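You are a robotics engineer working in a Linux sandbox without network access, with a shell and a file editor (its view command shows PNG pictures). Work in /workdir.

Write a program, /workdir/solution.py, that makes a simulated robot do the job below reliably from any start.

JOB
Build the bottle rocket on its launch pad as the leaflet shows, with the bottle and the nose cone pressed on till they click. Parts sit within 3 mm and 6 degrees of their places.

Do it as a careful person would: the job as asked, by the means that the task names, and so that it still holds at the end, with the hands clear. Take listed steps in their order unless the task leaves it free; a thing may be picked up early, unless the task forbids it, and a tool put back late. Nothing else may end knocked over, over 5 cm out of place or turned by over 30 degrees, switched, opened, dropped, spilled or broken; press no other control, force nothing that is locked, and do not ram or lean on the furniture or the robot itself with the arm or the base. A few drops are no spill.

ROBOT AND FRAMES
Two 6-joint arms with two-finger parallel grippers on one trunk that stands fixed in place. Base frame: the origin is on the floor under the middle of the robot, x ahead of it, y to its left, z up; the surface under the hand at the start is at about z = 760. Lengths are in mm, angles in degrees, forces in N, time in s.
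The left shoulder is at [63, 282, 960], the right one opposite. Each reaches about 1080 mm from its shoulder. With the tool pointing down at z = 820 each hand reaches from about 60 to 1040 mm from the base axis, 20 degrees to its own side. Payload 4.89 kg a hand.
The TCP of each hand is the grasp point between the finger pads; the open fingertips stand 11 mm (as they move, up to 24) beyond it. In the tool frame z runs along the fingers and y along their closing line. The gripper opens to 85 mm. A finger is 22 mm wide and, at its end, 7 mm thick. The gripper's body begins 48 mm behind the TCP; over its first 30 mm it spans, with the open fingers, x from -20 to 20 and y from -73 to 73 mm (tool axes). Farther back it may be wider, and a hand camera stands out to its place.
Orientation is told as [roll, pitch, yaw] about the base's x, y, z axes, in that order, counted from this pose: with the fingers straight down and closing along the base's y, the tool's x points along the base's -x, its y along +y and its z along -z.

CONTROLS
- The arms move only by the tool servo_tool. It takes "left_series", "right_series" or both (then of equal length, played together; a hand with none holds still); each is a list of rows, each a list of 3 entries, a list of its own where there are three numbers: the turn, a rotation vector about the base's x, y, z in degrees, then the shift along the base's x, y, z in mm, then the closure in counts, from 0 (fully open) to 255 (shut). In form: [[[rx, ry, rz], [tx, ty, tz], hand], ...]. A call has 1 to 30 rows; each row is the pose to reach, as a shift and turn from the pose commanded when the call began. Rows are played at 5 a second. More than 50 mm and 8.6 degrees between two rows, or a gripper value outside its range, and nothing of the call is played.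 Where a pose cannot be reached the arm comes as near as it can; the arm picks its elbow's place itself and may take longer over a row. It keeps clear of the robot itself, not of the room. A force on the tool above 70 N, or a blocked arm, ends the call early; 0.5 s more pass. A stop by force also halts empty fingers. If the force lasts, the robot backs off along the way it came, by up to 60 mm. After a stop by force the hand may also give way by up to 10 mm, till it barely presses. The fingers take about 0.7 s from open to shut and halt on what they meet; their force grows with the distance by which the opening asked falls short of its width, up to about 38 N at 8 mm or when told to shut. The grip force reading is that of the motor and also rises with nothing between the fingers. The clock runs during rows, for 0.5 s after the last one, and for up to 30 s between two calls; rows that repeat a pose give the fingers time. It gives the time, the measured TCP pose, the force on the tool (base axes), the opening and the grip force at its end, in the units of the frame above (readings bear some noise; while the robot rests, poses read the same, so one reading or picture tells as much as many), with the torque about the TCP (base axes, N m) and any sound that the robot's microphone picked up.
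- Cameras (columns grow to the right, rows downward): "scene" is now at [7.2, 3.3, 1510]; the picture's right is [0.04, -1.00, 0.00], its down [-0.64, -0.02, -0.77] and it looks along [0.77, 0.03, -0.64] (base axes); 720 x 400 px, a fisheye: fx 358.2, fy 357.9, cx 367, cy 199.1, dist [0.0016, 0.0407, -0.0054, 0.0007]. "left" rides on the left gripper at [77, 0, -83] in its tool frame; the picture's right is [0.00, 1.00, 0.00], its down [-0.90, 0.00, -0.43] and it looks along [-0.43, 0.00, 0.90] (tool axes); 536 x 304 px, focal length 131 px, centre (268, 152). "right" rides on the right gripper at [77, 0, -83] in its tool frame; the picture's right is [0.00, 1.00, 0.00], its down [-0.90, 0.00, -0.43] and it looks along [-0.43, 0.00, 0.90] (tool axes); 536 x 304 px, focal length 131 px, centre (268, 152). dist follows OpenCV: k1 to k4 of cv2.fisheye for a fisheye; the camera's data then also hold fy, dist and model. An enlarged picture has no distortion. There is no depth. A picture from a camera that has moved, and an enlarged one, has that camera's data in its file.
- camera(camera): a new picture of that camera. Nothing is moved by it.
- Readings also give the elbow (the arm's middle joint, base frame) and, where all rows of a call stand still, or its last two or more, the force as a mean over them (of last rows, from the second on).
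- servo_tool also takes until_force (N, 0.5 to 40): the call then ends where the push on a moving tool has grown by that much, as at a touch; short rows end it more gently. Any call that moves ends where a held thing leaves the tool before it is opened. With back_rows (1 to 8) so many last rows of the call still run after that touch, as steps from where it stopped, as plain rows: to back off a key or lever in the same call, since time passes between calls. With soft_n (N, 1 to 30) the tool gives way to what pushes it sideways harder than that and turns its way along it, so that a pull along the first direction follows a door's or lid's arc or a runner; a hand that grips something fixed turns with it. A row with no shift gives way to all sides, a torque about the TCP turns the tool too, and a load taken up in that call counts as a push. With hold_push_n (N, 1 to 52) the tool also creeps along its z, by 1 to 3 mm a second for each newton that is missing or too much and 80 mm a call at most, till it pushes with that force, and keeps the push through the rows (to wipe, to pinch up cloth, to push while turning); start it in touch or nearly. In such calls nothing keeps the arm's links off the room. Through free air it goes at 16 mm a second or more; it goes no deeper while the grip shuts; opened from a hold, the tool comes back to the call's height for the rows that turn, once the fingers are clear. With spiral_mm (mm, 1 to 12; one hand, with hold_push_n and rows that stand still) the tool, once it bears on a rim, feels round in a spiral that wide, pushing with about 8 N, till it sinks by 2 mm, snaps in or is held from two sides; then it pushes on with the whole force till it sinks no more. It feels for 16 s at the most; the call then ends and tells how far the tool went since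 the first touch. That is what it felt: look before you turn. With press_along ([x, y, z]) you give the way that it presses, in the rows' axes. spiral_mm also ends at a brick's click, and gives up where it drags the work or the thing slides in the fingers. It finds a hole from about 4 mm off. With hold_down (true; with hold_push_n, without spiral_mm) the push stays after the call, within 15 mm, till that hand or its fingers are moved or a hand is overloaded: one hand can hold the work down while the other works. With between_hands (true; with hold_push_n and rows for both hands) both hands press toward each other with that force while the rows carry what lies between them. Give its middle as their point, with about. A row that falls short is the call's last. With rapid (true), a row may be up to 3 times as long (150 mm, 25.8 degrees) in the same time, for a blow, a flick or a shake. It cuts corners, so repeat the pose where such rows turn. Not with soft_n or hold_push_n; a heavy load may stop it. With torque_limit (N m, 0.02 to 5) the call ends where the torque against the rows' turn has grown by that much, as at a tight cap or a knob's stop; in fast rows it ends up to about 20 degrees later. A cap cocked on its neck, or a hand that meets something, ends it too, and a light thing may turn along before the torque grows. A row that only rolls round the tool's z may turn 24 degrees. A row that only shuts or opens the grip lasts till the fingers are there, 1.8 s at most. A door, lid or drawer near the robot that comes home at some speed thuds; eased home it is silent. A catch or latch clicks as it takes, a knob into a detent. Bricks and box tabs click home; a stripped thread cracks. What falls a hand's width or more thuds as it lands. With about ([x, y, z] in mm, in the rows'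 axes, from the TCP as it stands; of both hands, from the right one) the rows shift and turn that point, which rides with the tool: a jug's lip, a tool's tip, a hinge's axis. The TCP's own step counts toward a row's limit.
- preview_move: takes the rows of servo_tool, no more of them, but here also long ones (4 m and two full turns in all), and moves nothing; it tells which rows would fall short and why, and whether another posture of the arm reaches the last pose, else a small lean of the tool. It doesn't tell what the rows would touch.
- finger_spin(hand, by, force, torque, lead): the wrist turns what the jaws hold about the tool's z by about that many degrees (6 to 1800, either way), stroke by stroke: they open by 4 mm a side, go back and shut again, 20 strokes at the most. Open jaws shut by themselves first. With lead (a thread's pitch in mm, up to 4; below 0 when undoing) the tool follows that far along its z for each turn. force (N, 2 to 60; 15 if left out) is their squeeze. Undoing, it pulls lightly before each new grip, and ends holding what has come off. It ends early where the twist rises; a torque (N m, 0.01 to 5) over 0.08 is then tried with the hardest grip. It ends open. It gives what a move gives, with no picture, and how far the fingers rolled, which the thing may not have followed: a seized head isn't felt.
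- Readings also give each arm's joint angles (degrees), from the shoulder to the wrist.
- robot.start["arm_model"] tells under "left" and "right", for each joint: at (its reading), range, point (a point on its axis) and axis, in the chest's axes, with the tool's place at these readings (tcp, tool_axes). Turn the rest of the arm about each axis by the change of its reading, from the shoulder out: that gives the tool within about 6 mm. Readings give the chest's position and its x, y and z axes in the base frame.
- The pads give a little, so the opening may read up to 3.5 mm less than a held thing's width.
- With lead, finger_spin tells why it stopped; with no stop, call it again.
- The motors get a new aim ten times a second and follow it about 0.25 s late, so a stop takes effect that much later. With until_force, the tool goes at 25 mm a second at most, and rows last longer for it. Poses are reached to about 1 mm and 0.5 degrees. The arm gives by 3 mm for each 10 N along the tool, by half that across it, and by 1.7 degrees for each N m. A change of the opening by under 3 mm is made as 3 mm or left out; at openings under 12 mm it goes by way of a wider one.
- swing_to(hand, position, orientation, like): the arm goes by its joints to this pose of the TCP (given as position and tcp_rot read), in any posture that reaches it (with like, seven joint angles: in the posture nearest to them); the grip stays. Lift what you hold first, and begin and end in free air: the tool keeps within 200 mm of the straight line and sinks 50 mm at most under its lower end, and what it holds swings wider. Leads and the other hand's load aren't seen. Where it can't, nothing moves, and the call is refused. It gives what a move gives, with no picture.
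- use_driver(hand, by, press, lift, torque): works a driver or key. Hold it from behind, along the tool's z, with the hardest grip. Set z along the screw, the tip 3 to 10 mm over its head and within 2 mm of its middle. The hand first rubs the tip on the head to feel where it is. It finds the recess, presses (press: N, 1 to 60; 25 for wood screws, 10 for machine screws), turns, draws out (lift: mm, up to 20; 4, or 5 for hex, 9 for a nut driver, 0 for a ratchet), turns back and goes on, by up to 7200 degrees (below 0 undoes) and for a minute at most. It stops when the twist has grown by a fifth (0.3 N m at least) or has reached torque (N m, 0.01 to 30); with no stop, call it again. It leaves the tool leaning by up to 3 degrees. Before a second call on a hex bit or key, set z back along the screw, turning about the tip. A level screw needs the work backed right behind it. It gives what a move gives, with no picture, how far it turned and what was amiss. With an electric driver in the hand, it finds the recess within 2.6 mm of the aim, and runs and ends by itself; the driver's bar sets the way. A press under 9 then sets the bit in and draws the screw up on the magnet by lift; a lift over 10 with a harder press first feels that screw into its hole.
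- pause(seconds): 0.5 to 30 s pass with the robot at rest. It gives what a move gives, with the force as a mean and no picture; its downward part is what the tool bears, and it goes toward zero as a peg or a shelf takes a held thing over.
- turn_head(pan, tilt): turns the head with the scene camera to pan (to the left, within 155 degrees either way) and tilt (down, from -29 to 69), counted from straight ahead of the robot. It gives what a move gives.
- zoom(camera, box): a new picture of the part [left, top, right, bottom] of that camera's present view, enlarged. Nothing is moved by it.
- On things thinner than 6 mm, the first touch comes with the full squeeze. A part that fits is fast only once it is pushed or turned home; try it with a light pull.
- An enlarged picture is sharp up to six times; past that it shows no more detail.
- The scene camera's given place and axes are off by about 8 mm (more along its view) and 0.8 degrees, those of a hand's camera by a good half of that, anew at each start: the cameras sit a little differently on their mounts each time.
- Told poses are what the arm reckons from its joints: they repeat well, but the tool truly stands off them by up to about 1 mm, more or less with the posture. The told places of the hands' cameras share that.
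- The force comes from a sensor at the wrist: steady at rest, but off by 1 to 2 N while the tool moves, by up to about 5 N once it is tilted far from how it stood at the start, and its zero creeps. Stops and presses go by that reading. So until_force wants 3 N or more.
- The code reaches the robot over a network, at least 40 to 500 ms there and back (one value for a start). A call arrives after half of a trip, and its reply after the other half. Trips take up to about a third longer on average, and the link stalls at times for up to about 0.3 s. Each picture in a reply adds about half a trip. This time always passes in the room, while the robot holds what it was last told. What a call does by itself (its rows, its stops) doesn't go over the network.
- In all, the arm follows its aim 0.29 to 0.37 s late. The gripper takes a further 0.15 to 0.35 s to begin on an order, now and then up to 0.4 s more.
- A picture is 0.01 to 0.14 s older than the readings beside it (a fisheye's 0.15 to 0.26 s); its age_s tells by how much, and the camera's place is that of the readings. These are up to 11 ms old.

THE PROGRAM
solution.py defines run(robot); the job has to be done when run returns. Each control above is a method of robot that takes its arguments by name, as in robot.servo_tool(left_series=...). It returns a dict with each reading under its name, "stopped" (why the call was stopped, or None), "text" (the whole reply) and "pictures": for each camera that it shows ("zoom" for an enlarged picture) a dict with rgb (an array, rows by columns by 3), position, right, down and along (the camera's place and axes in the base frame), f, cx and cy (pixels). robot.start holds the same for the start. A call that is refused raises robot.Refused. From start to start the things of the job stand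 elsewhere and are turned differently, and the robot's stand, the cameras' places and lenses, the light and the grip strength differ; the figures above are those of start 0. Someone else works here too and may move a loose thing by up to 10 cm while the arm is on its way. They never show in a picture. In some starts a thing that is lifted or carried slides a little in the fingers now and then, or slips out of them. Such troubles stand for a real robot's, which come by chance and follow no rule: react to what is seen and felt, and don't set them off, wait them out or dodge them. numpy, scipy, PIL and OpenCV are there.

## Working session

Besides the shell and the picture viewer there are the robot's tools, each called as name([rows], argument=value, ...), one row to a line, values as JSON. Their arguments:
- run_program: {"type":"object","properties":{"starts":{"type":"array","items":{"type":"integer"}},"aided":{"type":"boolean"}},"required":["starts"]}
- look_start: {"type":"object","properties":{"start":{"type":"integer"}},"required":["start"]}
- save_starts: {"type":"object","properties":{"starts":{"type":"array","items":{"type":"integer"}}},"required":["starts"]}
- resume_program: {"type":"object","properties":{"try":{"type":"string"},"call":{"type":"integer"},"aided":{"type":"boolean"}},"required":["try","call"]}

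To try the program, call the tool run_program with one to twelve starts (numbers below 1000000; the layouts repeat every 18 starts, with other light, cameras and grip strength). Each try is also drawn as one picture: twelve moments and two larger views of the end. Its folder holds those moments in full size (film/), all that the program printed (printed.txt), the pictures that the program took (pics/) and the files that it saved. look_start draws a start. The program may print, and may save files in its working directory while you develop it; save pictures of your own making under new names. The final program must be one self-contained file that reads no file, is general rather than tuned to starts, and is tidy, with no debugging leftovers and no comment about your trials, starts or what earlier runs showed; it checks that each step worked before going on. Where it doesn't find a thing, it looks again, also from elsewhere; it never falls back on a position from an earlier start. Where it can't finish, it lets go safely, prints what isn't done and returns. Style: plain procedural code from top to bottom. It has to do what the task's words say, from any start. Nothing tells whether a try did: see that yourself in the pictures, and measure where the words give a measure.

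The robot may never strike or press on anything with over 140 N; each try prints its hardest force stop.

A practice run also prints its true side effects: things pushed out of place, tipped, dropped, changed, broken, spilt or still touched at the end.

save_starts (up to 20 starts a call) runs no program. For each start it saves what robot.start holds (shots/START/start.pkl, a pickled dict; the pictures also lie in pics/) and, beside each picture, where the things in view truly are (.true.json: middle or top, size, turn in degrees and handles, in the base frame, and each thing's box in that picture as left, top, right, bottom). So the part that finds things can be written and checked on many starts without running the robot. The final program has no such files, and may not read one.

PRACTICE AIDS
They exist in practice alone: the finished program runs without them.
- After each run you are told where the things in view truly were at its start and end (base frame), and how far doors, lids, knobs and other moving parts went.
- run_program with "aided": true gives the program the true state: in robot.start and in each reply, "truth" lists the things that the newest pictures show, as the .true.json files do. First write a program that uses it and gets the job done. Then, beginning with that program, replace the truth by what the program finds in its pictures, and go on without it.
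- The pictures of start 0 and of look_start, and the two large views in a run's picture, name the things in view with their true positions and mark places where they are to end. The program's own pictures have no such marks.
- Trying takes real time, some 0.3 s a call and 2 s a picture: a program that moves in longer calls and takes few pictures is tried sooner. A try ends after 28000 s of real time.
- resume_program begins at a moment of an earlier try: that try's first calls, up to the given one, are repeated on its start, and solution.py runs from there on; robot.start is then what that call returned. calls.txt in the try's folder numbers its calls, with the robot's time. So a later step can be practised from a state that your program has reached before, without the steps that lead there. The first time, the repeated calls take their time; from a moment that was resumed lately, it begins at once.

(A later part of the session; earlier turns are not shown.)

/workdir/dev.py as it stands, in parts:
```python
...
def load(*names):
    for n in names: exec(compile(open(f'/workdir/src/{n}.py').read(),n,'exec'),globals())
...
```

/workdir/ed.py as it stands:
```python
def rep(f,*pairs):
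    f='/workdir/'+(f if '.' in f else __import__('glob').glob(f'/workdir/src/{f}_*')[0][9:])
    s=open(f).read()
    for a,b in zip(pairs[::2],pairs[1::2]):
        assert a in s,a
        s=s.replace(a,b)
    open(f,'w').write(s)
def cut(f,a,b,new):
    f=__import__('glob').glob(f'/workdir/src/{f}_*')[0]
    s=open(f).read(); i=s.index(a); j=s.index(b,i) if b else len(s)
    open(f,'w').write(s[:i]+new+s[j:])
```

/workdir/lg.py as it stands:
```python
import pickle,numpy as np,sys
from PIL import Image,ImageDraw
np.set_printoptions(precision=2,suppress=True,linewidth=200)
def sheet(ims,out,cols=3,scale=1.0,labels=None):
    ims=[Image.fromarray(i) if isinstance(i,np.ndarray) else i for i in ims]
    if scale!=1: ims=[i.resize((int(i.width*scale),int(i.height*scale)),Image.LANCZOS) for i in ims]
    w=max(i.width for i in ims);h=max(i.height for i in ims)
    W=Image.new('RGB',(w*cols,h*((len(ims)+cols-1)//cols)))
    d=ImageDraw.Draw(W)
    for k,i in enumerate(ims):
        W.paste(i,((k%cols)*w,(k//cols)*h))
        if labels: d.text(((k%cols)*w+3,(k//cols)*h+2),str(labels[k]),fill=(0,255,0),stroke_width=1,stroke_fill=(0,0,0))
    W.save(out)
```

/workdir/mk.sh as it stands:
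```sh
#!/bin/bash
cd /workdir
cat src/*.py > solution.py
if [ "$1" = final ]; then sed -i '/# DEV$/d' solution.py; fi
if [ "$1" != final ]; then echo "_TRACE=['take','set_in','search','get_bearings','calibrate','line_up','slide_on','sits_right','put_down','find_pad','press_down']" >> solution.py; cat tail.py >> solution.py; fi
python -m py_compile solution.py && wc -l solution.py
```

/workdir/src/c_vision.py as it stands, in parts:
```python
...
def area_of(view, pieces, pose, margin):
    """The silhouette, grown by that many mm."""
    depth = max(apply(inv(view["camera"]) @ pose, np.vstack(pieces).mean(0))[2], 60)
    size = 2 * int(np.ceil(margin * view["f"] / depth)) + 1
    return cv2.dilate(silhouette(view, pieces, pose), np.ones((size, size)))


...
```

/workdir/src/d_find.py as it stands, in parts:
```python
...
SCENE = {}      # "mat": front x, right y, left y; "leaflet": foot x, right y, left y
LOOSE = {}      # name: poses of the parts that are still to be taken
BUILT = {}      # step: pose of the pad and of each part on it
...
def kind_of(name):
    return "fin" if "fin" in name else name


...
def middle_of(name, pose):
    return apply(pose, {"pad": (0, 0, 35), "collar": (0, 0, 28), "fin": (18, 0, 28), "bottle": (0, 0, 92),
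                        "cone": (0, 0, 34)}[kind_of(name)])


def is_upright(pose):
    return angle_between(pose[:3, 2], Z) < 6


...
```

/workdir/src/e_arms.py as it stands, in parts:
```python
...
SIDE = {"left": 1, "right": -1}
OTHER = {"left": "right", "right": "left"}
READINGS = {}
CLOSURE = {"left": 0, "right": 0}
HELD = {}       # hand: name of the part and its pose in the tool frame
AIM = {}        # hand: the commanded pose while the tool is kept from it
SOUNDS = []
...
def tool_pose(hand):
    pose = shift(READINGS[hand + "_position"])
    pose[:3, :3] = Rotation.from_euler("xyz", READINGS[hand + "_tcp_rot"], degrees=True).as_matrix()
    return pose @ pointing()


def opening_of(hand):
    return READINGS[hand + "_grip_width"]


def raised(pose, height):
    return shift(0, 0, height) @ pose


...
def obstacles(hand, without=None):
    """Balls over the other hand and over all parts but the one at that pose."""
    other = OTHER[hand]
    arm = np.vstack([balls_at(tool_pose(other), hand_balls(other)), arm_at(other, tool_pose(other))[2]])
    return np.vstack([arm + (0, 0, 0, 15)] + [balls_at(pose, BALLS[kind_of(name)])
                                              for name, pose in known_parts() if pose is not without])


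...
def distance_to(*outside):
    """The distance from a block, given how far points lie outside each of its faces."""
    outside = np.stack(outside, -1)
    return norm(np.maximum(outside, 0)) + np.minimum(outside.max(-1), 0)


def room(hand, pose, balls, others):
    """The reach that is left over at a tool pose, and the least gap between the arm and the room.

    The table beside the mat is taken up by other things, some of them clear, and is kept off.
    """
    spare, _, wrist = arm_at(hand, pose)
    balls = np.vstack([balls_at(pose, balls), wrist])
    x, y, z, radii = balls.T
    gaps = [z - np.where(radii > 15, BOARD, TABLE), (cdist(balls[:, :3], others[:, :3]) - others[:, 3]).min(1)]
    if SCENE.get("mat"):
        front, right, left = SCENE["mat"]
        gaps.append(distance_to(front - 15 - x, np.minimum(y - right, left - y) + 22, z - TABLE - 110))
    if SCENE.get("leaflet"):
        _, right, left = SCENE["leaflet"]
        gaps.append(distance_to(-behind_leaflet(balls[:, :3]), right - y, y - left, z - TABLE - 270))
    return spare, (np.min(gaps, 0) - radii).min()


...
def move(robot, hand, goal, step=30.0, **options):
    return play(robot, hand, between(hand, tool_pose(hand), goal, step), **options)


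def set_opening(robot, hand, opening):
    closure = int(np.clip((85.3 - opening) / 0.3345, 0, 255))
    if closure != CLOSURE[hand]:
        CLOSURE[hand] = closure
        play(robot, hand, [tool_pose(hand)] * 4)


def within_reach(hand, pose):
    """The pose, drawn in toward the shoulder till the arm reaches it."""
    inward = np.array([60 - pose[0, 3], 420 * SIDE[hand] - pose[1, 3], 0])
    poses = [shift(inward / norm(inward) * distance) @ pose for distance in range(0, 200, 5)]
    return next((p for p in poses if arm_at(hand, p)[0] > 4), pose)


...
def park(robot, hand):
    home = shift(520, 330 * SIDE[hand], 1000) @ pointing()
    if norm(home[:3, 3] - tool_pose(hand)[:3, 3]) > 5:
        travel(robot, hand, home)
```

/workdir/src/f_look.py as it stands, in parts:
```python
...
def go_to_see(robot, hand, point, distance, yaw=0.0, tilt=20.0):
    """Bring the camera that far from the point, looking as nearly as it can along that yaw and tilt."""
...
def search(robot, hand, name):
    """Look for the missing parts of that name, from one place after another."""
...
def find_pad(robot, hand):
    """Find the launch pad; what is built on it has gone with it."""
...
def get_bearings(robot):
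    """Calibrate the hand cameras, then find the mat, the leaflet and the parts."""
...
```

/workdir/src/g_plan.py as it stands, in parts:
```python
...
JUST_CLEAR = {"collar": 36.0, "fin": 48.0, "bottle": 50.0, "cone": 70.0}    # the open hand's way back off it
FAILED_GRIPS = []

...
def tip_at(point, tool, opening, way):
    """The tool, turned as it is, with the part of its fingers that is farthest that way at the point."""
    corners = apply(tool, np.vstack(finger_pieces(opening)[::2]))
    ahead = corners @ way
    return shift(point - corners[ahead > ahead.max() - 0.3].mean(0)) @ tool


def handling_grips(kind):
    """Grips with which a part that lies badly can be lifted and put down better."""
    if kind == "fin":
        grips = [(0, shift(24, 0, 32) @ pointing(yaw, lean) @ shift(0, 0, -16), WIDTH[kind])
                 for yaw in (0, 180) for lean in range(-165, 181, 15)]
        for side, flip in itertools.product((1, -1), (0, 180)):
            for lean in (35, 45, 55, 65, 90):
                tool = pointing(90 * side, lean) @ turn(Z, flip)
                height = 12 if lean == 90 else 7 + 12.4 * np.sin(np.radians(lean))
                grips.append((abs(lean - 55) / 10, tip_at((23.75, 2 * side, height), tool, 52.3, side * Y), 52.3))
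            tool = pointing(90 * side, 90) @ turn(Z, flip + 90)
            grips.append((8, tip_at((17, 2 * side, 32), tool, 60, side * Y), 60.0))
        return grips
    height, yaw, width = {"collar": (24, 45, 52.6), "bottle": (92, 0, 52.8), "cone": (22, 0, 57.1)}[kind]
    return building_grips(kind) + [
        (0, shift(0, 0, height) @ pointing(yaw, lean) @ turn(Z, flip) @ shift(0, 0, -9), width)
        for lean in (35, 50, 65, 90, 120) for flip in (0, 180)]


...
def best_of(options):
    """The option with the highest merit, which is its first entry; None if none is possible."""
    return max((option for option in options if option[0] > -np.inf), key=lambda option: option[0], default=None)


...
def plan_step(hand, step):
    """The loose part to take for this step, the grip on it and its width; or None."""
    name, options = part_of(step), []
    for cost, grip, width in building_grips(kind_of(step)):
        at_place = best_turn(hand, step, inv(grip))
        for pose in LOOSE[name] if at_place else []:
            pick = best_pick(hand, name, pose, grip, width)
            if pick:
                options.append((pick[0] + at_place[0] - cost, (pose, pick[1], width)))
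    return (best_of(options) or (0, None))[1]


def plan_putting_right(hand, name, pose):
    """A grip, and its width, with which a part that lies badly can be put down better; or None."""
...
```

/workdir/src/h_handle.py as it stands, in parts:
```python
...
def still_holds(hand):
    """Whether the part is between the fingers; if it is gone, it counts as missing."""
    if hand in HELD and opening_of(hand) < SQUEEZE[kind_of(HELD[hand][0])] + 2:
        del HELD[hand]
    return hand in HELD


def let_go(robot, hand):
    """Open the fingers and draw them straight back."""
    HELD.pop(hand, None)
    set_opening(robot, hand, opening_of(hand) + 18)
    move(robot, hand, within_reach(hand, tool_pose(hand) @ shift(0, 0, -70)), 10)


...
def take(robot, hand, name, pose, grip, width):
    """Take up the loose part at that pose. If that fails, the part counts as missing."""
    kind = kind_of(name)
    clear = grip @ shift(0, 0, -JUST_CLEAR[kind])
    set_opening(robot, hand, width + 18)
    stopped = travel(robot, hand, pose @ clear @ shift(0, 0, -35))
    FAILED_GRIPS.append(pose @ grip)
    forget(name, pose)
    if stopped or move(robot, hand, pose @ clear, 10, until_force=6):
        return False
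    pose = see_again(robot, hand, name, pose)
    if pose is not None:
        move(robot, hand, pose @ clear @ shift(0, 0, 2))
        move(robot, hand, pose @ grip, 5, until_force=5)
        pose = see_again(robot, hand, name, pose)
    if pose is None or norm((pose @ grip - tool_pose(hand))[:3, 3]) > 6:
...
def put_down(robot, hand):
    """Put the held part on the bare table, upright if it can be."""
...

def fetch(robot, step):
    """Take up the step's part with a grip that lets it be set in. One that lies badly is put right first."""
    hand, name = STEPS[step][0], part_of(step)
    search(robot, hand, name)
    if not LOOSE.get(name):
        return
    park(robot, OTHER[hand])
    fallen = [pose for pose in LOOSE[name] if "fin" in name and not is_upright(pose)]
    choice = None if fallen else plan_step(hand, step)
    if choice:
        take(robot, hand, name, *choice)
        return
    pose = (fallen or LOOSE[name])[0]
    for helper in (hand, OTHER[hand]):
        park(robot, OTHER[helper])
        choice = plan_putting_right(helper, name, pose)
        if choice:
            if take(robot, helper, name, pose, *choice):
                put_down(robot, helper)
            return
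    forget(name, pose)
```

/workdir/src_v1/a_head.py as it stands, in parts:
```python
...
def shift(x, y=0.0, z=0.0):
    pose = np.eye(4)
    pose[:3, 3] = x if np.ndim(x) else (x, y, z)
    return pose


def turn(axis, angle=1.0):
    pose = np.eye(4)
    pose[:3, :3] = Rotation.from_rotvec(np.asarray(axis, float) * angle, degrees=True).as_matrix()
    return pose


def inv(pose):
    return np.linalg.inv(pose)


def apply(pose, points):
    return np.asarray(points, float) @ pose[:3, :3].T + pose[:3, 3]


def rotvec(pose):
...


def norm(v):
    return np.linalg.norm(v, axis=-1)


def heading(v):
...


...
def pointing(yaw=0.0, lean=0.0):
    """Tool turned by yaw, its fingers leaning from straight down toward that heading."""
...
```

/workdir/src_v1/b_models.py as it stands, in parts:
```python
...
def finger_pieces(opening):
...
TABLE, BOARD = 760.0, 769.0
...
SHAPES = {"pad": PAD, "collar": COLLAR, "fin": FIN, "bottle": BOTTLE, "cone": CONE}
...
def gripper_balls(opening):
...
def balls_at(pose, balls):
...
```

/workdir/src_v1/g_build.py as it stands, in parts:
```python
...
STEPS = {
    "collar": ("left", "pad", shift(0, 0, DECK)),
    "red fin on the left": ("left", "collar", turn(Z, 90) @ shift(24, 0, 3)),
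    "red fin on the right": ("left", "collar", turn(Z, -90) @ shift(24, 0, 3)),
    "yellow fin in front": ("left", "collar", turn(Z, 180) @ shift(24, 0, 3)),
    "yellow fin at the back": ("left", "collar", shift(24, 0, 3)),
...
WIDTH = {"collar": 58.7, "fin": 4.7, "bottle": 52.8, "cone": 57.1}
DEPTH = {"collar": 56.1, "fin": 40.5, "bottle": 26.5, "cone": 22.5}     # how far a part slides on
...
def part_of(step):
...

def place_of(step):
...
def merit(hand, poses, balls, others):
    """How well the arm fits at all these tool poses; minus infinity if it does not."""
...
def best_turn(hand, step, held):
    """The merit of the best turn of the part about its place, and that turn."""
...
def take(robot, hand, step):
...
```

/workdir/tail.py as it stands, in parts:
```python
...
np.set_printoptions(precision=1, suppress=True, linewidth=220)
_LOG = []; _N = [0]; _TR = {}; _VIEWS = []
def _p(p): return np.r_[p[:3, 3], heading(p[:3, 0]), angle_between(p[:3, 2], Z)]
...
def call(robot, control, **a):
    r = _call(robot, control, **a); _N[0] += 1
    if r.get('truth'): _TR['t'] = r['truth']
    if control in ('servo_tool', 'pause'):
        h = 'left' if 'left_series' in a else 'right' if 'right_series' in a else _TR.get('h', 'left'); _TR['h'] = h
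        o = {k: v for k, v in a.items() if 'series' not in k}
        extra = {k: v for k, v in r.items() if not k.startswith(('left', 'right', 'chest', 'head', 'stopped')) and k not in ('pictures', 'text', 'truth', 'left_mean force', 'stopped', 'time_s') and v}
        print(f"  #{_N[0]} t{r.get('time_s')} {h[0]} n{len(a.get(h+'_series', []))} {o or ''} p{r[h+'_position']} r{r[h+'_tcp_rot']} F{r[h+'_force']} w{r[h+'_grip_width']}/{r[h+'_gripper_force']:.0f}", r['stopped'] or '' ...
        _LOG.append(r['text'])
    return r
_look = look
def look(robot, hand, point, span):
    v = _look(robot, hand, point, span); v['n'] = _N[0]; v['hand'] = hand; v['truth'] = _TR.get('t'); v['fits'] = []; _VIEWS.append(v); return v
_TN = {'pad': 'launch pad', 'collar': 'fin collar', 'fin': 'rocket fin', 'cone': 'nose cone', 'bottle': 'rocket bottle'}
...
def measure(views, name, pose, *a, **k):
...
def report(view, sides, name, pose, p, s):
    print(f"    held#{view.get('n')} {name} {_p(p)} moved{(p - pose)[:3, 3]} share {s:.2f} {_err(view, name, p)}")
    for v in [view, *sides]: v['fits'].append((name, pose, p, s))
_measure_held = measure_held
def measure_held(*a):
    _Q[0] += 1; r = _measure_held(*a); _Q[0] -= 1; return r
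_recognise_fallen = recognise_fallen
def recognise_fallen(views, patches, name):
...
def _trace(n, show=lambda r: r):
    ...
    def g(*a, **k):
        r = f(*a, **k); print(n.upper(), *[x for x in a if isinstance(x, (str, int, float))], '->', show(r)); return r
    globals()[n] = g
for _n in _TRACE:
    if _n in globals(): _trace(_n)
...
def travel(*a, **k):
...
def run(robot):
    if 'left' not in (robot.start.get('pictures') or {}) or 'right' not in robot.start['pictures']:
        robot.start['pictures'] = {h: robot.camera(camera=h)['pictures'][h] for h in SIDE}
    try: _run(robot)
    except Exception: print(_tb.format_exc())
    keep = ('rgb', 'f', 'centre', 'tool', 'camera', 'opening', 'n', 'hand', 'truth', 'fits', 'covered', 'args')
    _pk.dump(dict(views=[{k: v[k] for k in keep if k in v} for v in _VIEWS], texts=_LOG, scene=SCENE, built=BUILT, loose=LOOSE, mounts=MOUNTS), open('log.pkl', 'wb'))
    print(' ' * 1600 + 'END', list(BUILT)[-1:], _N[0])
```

View /workdir/o.png

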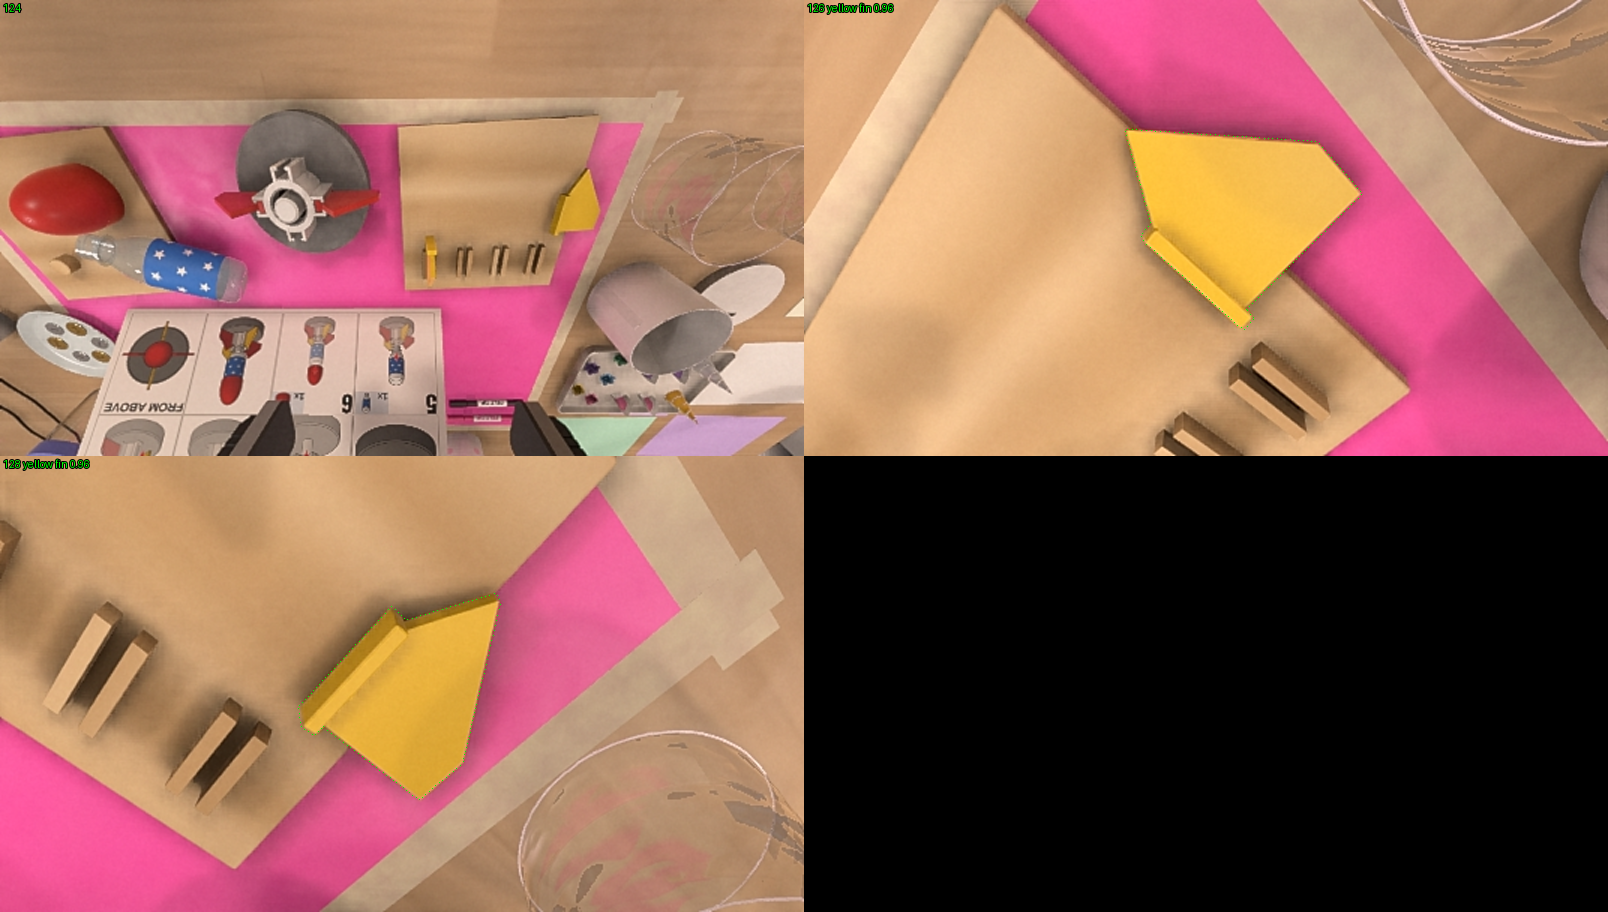

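```bash
cd /workdir && python v.py 018_start1 190 132 133 135 && grep -n "def measure_base" -A75 src_v1/*build*.py src_v1/h_* 2>/dev/null | cut -d- -f3- | head -110; ls src_v1
```

```text
src_v1/g_build.py:154:def measure_base(robot, hand, base):
    """Note where the part stands that the next one goes on; the rest of the rocket goes with it."""
    view = look_past_held(robot, hand, middle_of(base, BUILT[base]), {"pad": 150, "collar": 80, "bottle": 120}[base])
    pose, share = measure(view, base, BUILT[base], (3, 3, 0.7, 0.3, 0.3, 6), 3)
    if share > 0.35:
        BUILT[base] = pose
    return share > 0.35


def line_up(robot, hand, step, angle, gap):
    """Bring the held part over its place, that far from its first touch."""
    kind = kind_of(step)
    if not (measure_held(robot, hand) and measure_base(robot, hand, STEPS[step][1])):
        return None
    seat = place_of(step) @ turn(Z, angle) @ inv(HELD[hand][1])
    error = norm((tool_pose(hand) @ HELD[hand][1] - place_of(step))[:2, 3])
    move(robot, hand, raised(seat, DEPTH[kind] + gap), 10)
    return seat, error


def set_in(robot, hand, step):
    kind = kind_of(step)
    angle = best_turn(hand, step, HELD[hand][1])[1]
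    seat = place_of(step) @ turn(Z, angle) @ inv(HELD[hand][1])
    if travel(robot, hand, raised(seat, DEPTH[kind] + 28)):
        return False
    for _ in range(3):
        lined = line_up(robot, hand, step, angle, 5)
        if lined is None:
            return False
        seat, error = lined
        if _ and error < 0.6:
            break
    SOUNDS.clear()
    move(robot, hand, raised(seat, 3), 1.2, until_force=5)
    if tool_pose(hand)[2, 3] > seat[2, 3] + 7:
        call(robot, "servo_tool", **{hand + "_series": [[[0, 0, 0], [0, 0, 0], CLOSURE[hand]]] * 3},
             hold_push_n=8, spiral_mm=4, press_along=[0, 0, -1])
    if tool_pose(hand)[2, 3] > seat[2, 3] + 7:
        move(robot, hand, raised(seat, DEPTH[kind] + 10), 5)
        return False
    move(robot, hand, raised(tool_pose(hand), -22), 1, until_force=PUSH[kind])
    BUILT[step] = place_of(step) @ turn(Z, angle if kind != "collar" else 0)
    del HELD[hand]
    set_opening(robot, hand, WIDTH[kind] + 18)
    move(robot, hand, tool_pose(hand) @ shift(0, 0, -70), 10)
    return kind not in ("bottle", "cone") or "snap" in SOUNDS or press_home(robot, hand, step)


def press_home(robot, hand, step):
    """Press on the part's top with the shut fingers till it clicks."""
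    top = apply(BUILT[step], (0, 0, SHAPES[step][-1][:, 2].max()))
    balls, others, options = gripper_balls(0), obstacles(), []
    for yaw, lean in itertools.product(range(-40, 61, 20), (0, 10, 20, 30)):
        tool = pointing(-SIDE[hand] * yaw, lean)
        corners = apply(tool, np.vstack(finger_pieces(0)))
        tool[:3, 3] = top - corners[corners[:, 2] < corners[:, 2].min() + 0.3].mean(0)
        options.append((merit(hand, [raised(tool, 14), raised(tool, 40)], balls, others) - lean / 5 - abs(yaw - 20) / 40, tool))
    tool = max(options, key=lambda option: option[0])[1]
    set_opening(robot, hand, 0)
    if travel(robot, hand, raised(tool, 25)):
        return False
    move(robot, hand, raised(tool, -4), 2, until_force=4)
    for force in (21, 28, 35):
        if "snap" not in SOUNDS:
            move(robot, hand, raised(tool_pose(hand), -force), force / 28, until_force=force)
    move(robot, hand, raised(tool, 30), 10)
    return "snap" in SOUNDS


def run(robot):
    READINGS.update(robot.start)
    if not get_bearings(robot):
        print("Nothing is built: the mat, the leaflet or the launch pad was not found.")
        return
    for step, (hand, _, _) in STEPS.items():
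a_head.py
b_models.py
c_vision.py
d_find.py
e_arms.py
f_look.py
g_build.py
```

View /workdir/o.png

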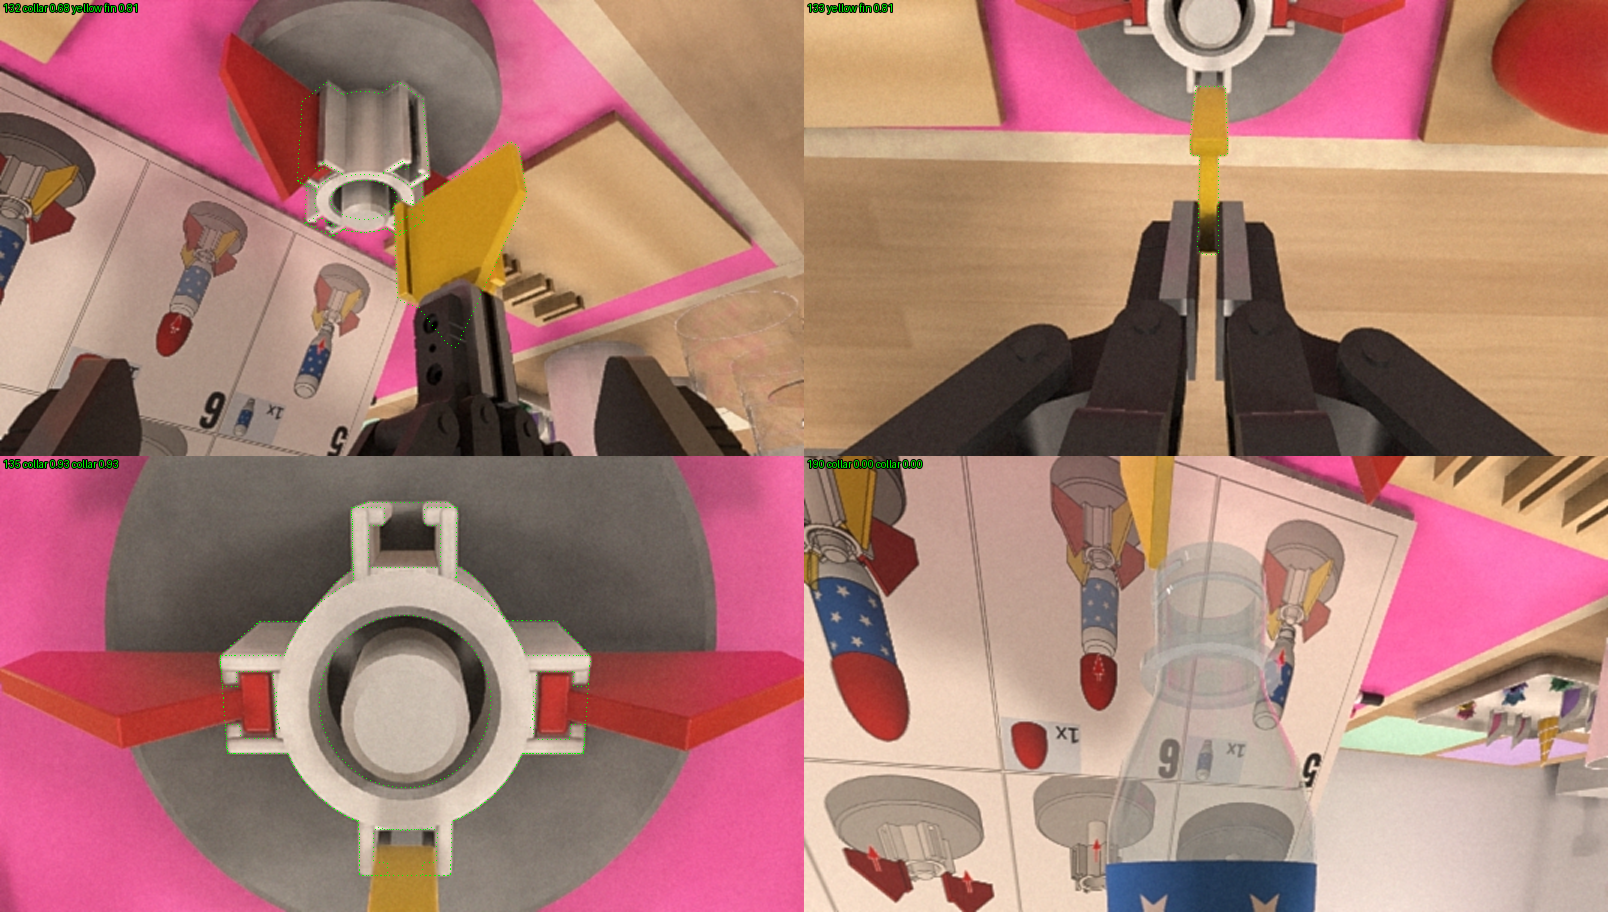

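```bash
cd /workdir && cat > src/i_build.py <<'EOF'
# ---------------------------------------------------------------- setting a part in its place

PUSH = {"collar": 8.0, "fin": 12.0, "bottle": 6.0, "cone": 8.0}
CLICKS = ("bottle", "cone")


def covered_by(view, hand, load=True):
    """The pixels that the hand's fingers and its load take up."""
    area = area_of(view, finger_pieces(opening_of(hand)), tool_pose(hand), 1.5)
    if load and hand in HELD:
        name, held = HELD[hand]
        area |= area_of(view, SHAPES[kind_of(name)], tool_pose(hand) @ held, 1)
    return area


def measure_base(robot, step, seer):
    """Note where the part stands that this step's part goes on; the rest of the rocket goes with it."""
    hand, base, _ = STEPS[step]
    old = BUILT[base]
    view = look(robot, seer, middle_of(base, old), {"pad": 150, "collar": 80, "bottle": 120}[base])
    view["covered"] = covered_by(view, hand)
    pose, share = measure([view], base, old, (3, 3, 0.7, 0.3, 0.3, 6), 5)
    pose, share = measure([view], base, pose, (2, 2, 0.3, 0.2, 0.2, 3), 2)
    if share > 0.4:
        moved = shift(*pose[:2, 3]) @ turn(Z, heading(pose[:3, 0]) - heading(old[:3, 0])) @ shift(*-old[:2, 3])
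        BUILT.update({name: moved @ place for name, place in BUILT.items()})
        BUILT[base] = pose
    return share > 0.4


def watch_place(robot, step):
    """Bring the idle hand's camera beside the step's place. Returns whether the rocket is still there."""
    hand, base, _ = STEPS[step]
    top = BUILT[base][:3, 3] + (0, 0, np.vstack(SHAPES[base])[:, 2].max())
    set_opening(robot, OTHER[hand], 85)
    go_to_see(robot, OTHER[hand], top + (0, 0, 20), 260, 45 * SIDE[hand], 58)
    return measure_base(robot, step, OTHER[hand]) or measure_base(robot, step, hand)


def side_view(robot, step):
    """A picture of the step's place by the idle hand, brought into line with the working hand's."""
    hand, base, _ = STEPS[step]
    part = tool_pose(hand) @ HELD[hand][1] if hand in HELD else place_of(step)
    ends = middle_of(base, BUILT[base]), middle_of(step, part)
    view = look(robot, OTHER[hand], np.mean(ends, 0), norm(ends[1] - ends[0]) + 80)
    view["covered"] = covered_by(view, hand)
    seen, share = measure([view], base, BUILT[base], (2, 2, 2, 0.1, 0.1, 0.1), 4)
    if share > 0.35:
        view["camera"] = shift((BUILT[base] - seen)[:3, 3]) @ view["camera"]
    view["covered"] = covered_by(view, hand, load=False)
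    return view


def line_up(robot, step, angle):
    """Bring the held part just over its place. Returns whether it is there."""
    hand = STEPS[step][0]
    for _ in range(4):
        measure_base(robot, step, hand)
        if not (still_holds(hand) and measure_held(robot, hand, [side_view(robot, step)])):
            return False
        goal = raised(place_of(step) @ turn(Z, angle), DEPTH[kind_of(step)] + 6)
        error = norm((tool_pose(hand) @ HELD[hand][1] - goal)[:3, 3] * (1, 1, 0.2))
        if error < 0.8:
            break
        move(robot, hand, goal @ inv(HELD[hand][1]), 5, until_force=5)
    return error < 2.5


def height_over(step):
    """How far the held part still is above its place."""
    hand = STEPS[step][0]
    return (tool_pose(hand) @ HELD[hand][1] - place_of(step))[2, 3]


def slide_on(robot, step, angle):
    """Lower the lined-up part till it sits, feeling for the way in if it catches. Returns whether it went on."""
    hand, kind = STEPS[step][0], kind_of(step)
    move(robot, hand, raised(place_of(step) @ turn(Z, angle) @ inv(HELD[hand][1]), 3), 1.2, until_force=5)
    if still_holds(hand) and height_over(step) > 7:
        measure_held(robot, hand, [side_view(robot, step)])
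    if still_holds(hand) and height_over(step) > 7:
        AIM.pop(hand, None)
        call(robot, "servo_tool", **{hand + "_series": [[[0, 0, 0], [0, 0, 0], CLOSURE[hand]]] * 3},
             hold_push_n=8, spiral_mm=4, press_along=[0, 0, -1])
    if not still_holds(hand) or height_over(step) > DEPTH[kind] - 10:
        return False
    move(robot, hand, raised(tool_pose(hand), -height_over(step) - 16), 1, until_force=PUSH[kind])
    return True


def set_in(robot, step):
    """Carry the held part to its place. Returns whether it has left the hand there."""
    hand, kind = STEPS[step][0], kind_of(step)
    choice = best_turn(hand, step, HELD[hand][1])
    if choice is None:
        return False
    tool = place_of(step) @ turn(Z, choice[1]) @ inv(HELD[hand][1])
    if travel(robot, hand, within_reach(hand, raised(tool, DEPTH[kind] + 40))) or not still_holds(hand):
        return False
    if not watch_place(robot, step):
        park(robot, hand)
        find_pad(robot, OTHER[hand])
        park(robot, OTHER[hand])
        return False
    if line_up(robot, step, choice[1]) and slide_on(robot, step, choice[1]) or not still_holds(hand):
        let_go(robot, hand, WIDTH[kind])
        return True
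    move(robot, hand, within_reach(hand, raised(tool_pose(hand), 35)), 5)
    return False


def press_down(robot, step, pose, forces):
    """Press on the top of the part at that pose with the shut fingers, harder each time till it clicks."""
    hand = STEPS[step][0]
    corners = apply(pose, np.vstack(SHAPES[kind_of(step)]))
    top = corners[corners[:, 2] > corners[:, 2].max() - 2].mean(0)
    balls, others, options = gripper_balls(0), obstacles(hand), []
    for yaw, lean in itertools.product(range(-40, 61, 20), (0, 10, 20, 30)):
        tool = tip_at(top, pointing(-SIDE[hand] * yaw, lean), 0, -Z)
        ease = merit(hand, [raised(tool, 14), raised(tool, 40)], balls, others)
        options.append((ease - lean / 5 - abs(yaw - 20) / 40, tool))
    choice = best_of(options)
    set_opening(robot, hand, 0)
    if choice is None or travel(robot, hand, raised(choice[1], 30)):
        return
    tool = choice[1]
    if move(robot, hand, raised(tool, (place_of(step) - pose)[2, 3] - 10), 2, until_force=4):
        for force in forces:
            if "snap" not in SOUNDS:
                move(robot, hand, raised(tool_pose(hand), -force), force / 28, until_force=force)
    move(robot, hand, raised(tool, 30), 10)


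def pose_at_place(robot, step):
    """The pose of the step's part if both hands' cameras show it upright at or over its place; else None."""
    hand, name, place = STEPS[step][0], part_of(step), place_of(step)
    views, options = [look(robot, hand, middle_of(name, place), 130), side_view(robot, step)], []
    for height in range(0, int(DEPTH[kind_of(step)]), 8):
        pose, share = measure(views, name, raised(place, height), (2, 2, 4, 2, 2, 2), 5,
                              shift(middle_of(name, np.eye(4))))
        options.append((share - height / 300, pose))
    share, pose = best_of(options)
    print("SITS", step, (pose - place)[:3, 3], rotvec(inv(place) @ pose), round(share, 2))  # DEV
    if share > 0.35 and norm((pose - place)[:2, 3]) < 4 and norm(rotvec(inv(place) @ pose)) < 6:
        return pose
    return None


def seat(robot, step):
    """See that the part that was let go is at its place, and press it home. Returns whether it is home."""
    for forces in ((21, 28, 35), (35, 45), ()):
        pose = pose_at_place(robot, step)
        if pose is None:
            break
        BUILT[step] = pose
        if "snap" in SOUNDS if step in CLICKS else (pose - place_of(step))[2, 3] < 2.5:
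            BUILT[step] = place_of(step)
            return True
        if forces:
            press_down(robot, step, pose, forces if step in CLICKS else (PUSH[kind_of(step)],))
    BUILT.pop(step, None)
    return False


def carry_out(robot, step):
    """Do one step of the leaflet and check it. Returns whether it is done."""
    hand, misses = STEPS[step][0], 0
    for _ in range(12):
        if not still_holds(hand):
            misses = 0
            if not fetch(robot, step):
                return False
            continue
        SOUNDS.clear()
        if set_in(robot, step):
            if seat(robot, step):
                return True
        elif still_holds(hand):
            misses += 1
            if misses >= 3:
                put_down(robot, hand)
    return False


def run(robot):
    READINGS.update(robot.start)
    undone = list(STEPS)
    try:
        if get_bearings(robot):
            while undone and carry_out(robot, undone[0]):
                undone.pop(0)
        else:
            print("The mat, the leaflet or the launch pad was not found.")
    except robot.Refused as refusal:
        print("A call was refused:", refusal)
    for hand in SIDE:
        if still_holds(hand):
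            put_down(robot, hand)
        park(robot, hand)
    print("Not done: " + ", ".join(undone) if undone else "The rocket is built.")
EOF
python - <<'EOF'
from ed import *
rep('h','''def let_go(robot, hand):
    """Open the fingers and draw them straight back."""
    HELD.pop(hand, None)
    set_opening(robot, hand, opening_of(hand) + 18)
''','''def let_go(robot, hand, width):
    """Open the fingers clear of that width and draw them straight back."""
    HELD.pop(hand, None)
    set_opening(robot, hand, width + 18)
''','''        set_opening(robot, hand, width + 18)
        move(robot, hand, within_reach(hand, tool_pose(hand) @ shift(0, 0, -60)), 10)
        return False
    FAILED''','''        let_go(robot, hand, width)
        return False
    FAILED''','''        let_go(robot, hand)
        LOOSE''','''        let_go(robot, hand, opening_of(hand))
        LOOSE''')
cut('h','def fetch',None,'''def fetch(robot, step):
    """Try to take up the step's part with a grip that lets it be set in, or to put right one that lies badly.

    Returns False if there is nothing to try.
    """
    hand, name = STEPS[step][0], part_of(step)
    search(robot, hand, name)
    park(robot, OTHER[hand])
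    fallen = [pose for pose in LOOSE.get(name, []) if "fin" in name and not is_upright(pose)]
    choice = None if fallen else plan_step(hand, step)
    if choice:
        take(robot, hand, name, *choice)
        return True
    for pose, helper in itertools.product(fallen or LOOSE.get(name, []), (hand, OTHER[hand])):
        park(robot, OTHER[helper])
        choice = plan_putting_right(helper, name, pose)
        if choice:
            if take(robot, helper, name, pose, *choice):
                put_down(robot, helper)
            return not still_holds(helper)
    return False


''')
rep('g','for pose in LOOSE[name] if at_place else []:','for pose in LOOSE.get(name, []) if at_place else []:')
cut('g','''        for side, flip in itertools.product((1, -1), (0, 180)):''','''        return grips
    height''','''        for side, flip in itertools.product((1, -1), (0, 180)):
            for lean in (35, 45, 55, 65):
                tool = pointing(90 * side, lean) @ turn(Z, flip)
                point = (23.75, 2.5 * side, 7 + 12.4 * np.sin(np.radians(lean)))
                grips.append((abs(lean - 55) / 10, tip_at(point, tool, 52.3, side * Y), 52.3))
            for (angle, x, z, width), lean in itertools.product(ACROSS_FIN, (90, 70, 110, 50, 130)):
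                tool = turn(Y, -angle) @ pointing(90 * side, lean) @ turn(Z, flip)
                grips.append((angle / 10 + abs(lean - 90) / 5, tip_at((x, 2.5 * side, z), tool, width, side * Y), width))
''')
rep('g','FAILED_GRIPS = []','''# Where a lying fin can be held by its edges: the closing line's angle to its foot, its middle x and z, the width.
ACROSS_FIN = ((0, 23.75, 12, 52.3), (39, 18.3, 16.8, 53.3), (90, 15, 31.5, 60.0))
FAILED_GRIPS = []''')
rep('e','''    The table beside the mat is taken up by other things, some of them clear, and is kept off.
''','''    The table beside the mat is taken up by other things, some of them clear. It is kept off,
    but for a little way in need.
''','''    balls = np.vstack([balls_at(pose, balls), wrist])
    x, y, z, radii = balls.T
''','''    balls = np.vstack([balls_at(pose, balls), wrist])
    x, y, z, radii = balls.T
''','''        gaps.append(distance_to(front - 15 - x, np.minimum(y - right, left - y) + 22, z - TABLE - 110))
''','''        beside = distance_to(front - 15 - x, np.minimum(y - right, left - y) + 22, z - TABLE - 110)
        gaps.append(np.maximum(beside, radii + (beside - radii) / 6))
''')
rep('tail.py',"print(' ' * 1600 + 'END', list(BUILT)[-1:], _N[0])","print(' ' * 1500 + 'END', list(BUILT)[-1:], _N[0], *_EV)",
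"_LOG = []; ","_EV = []; _LOG = []; ",
"        _LOG.append(r['text'])","""        _LOG.append(r['text'])
        if 'left the tool' in (r['stopped'] or ''): _EV.append(f"DROP#{_N[0]}")
        elif r['stopped'] and 'as much as was asked' not in r['stopped']: _EV.append(f"STOP#{_N[0]}")
        if 'spiral_mm' in a: _EV.append(f"spiral#{_N[0]}")
        if r.get('heard'): _EV.append(f"{r['heard']}#{_N[0]}")""",
"    for v in [view, *sides]: v['fits']","    if norm((p - pose)[:3, 3]) > 3: _EV.append(f\"{name[:3]}{norm((p - pose)[:3, 3]):.0f}#{view.get('n')}\")\n    for v in [view, *sides]: v['fits']",
"print(n.upper(), *[x for x in a if isinstance(x, (str, int, float))], '->', show(r)); return r","print(n.upper(), *[x for x in a if isinstance(x, (str, int, float))], '->', show(r))\n        if r is False: _EV.append(f'{n}!#{_N[0]}')\n        return r",
"_recognise_fallen = ","""_pose_at_place = pose_at_place
def pose_at_place(*a):
    _Q[0] += 1; r = _pose_at_place(*a); _Q[0] -= 1
    if r is not None:
        for v in _VIEWS[-2:]: v['fits'].append((part_of(a[1]), r, r, 1))
    return r
_recognise_fallen = """)
rep('mk.sh',"'sits_right'","'seat','watch_place'")
EOF
./mk.sh
cat > t11.py <<'EOF'
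# offline: planner coverage for fallen fins
from dev import *
import dev,json,time
load('d_find','e_arms','f_look','g_plan'); from dev import *
L=pickle.load(open(glob.glob('runs/018_start2')[0]+'/log.pkl','rb'))
SCENE.update(L['scene']); BUILT.update(L['built']); LOOSE.update(L['loose']); print(SCENE)
READINGS.update(left_position=[520,330,1000],right_position=[520,-330,1000],left_tcp_rot=[0,0,0],right_tcp_rot=[0,0,0],left_grip_width=85,right_grip_width=85)
v=[v for v in L['views'] if v['n']==126][0]; pose=v['fits'][0][2]; LOOSE['yellow fin'].append(pose)
t0=time.time(); g,w=plan_putting_right('left','yellow fin',pose); print(g,w,pose@g,room('left',pose@g,gripper_balls(w+18),obstacles('left',pose)),time.time()-t0)
EOF
python t11.py
```

```text
1508 solution.py
{'mat': (np.float64(632.083596278406), np.float64(-284.3350962301742), np.float64(383.3639817516538)), 'leaflet': (np.float64(827.083596278406), np.float64(-204.3350962301742), np.float64(222.6649037698258))}
[[ -0.94   0.     0.34  15.26]
 [  0.34  -0.     0.94 -17.57]
 [  0.     1.     0.    31.5 ]
 [  0.     0.     0.     1.  ]] 60.0 [[  0.01  -1.    -0.02 687.93]
 [ -1.    -0.01   0.06 350.88]
 [ -0.06   0.02  -1.   791.17]
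 [  0.     0.     0.     1.  ]] (np.float64(119.65737045562561), np.float64(16.298211080291253)) 0.14677929878234863
```

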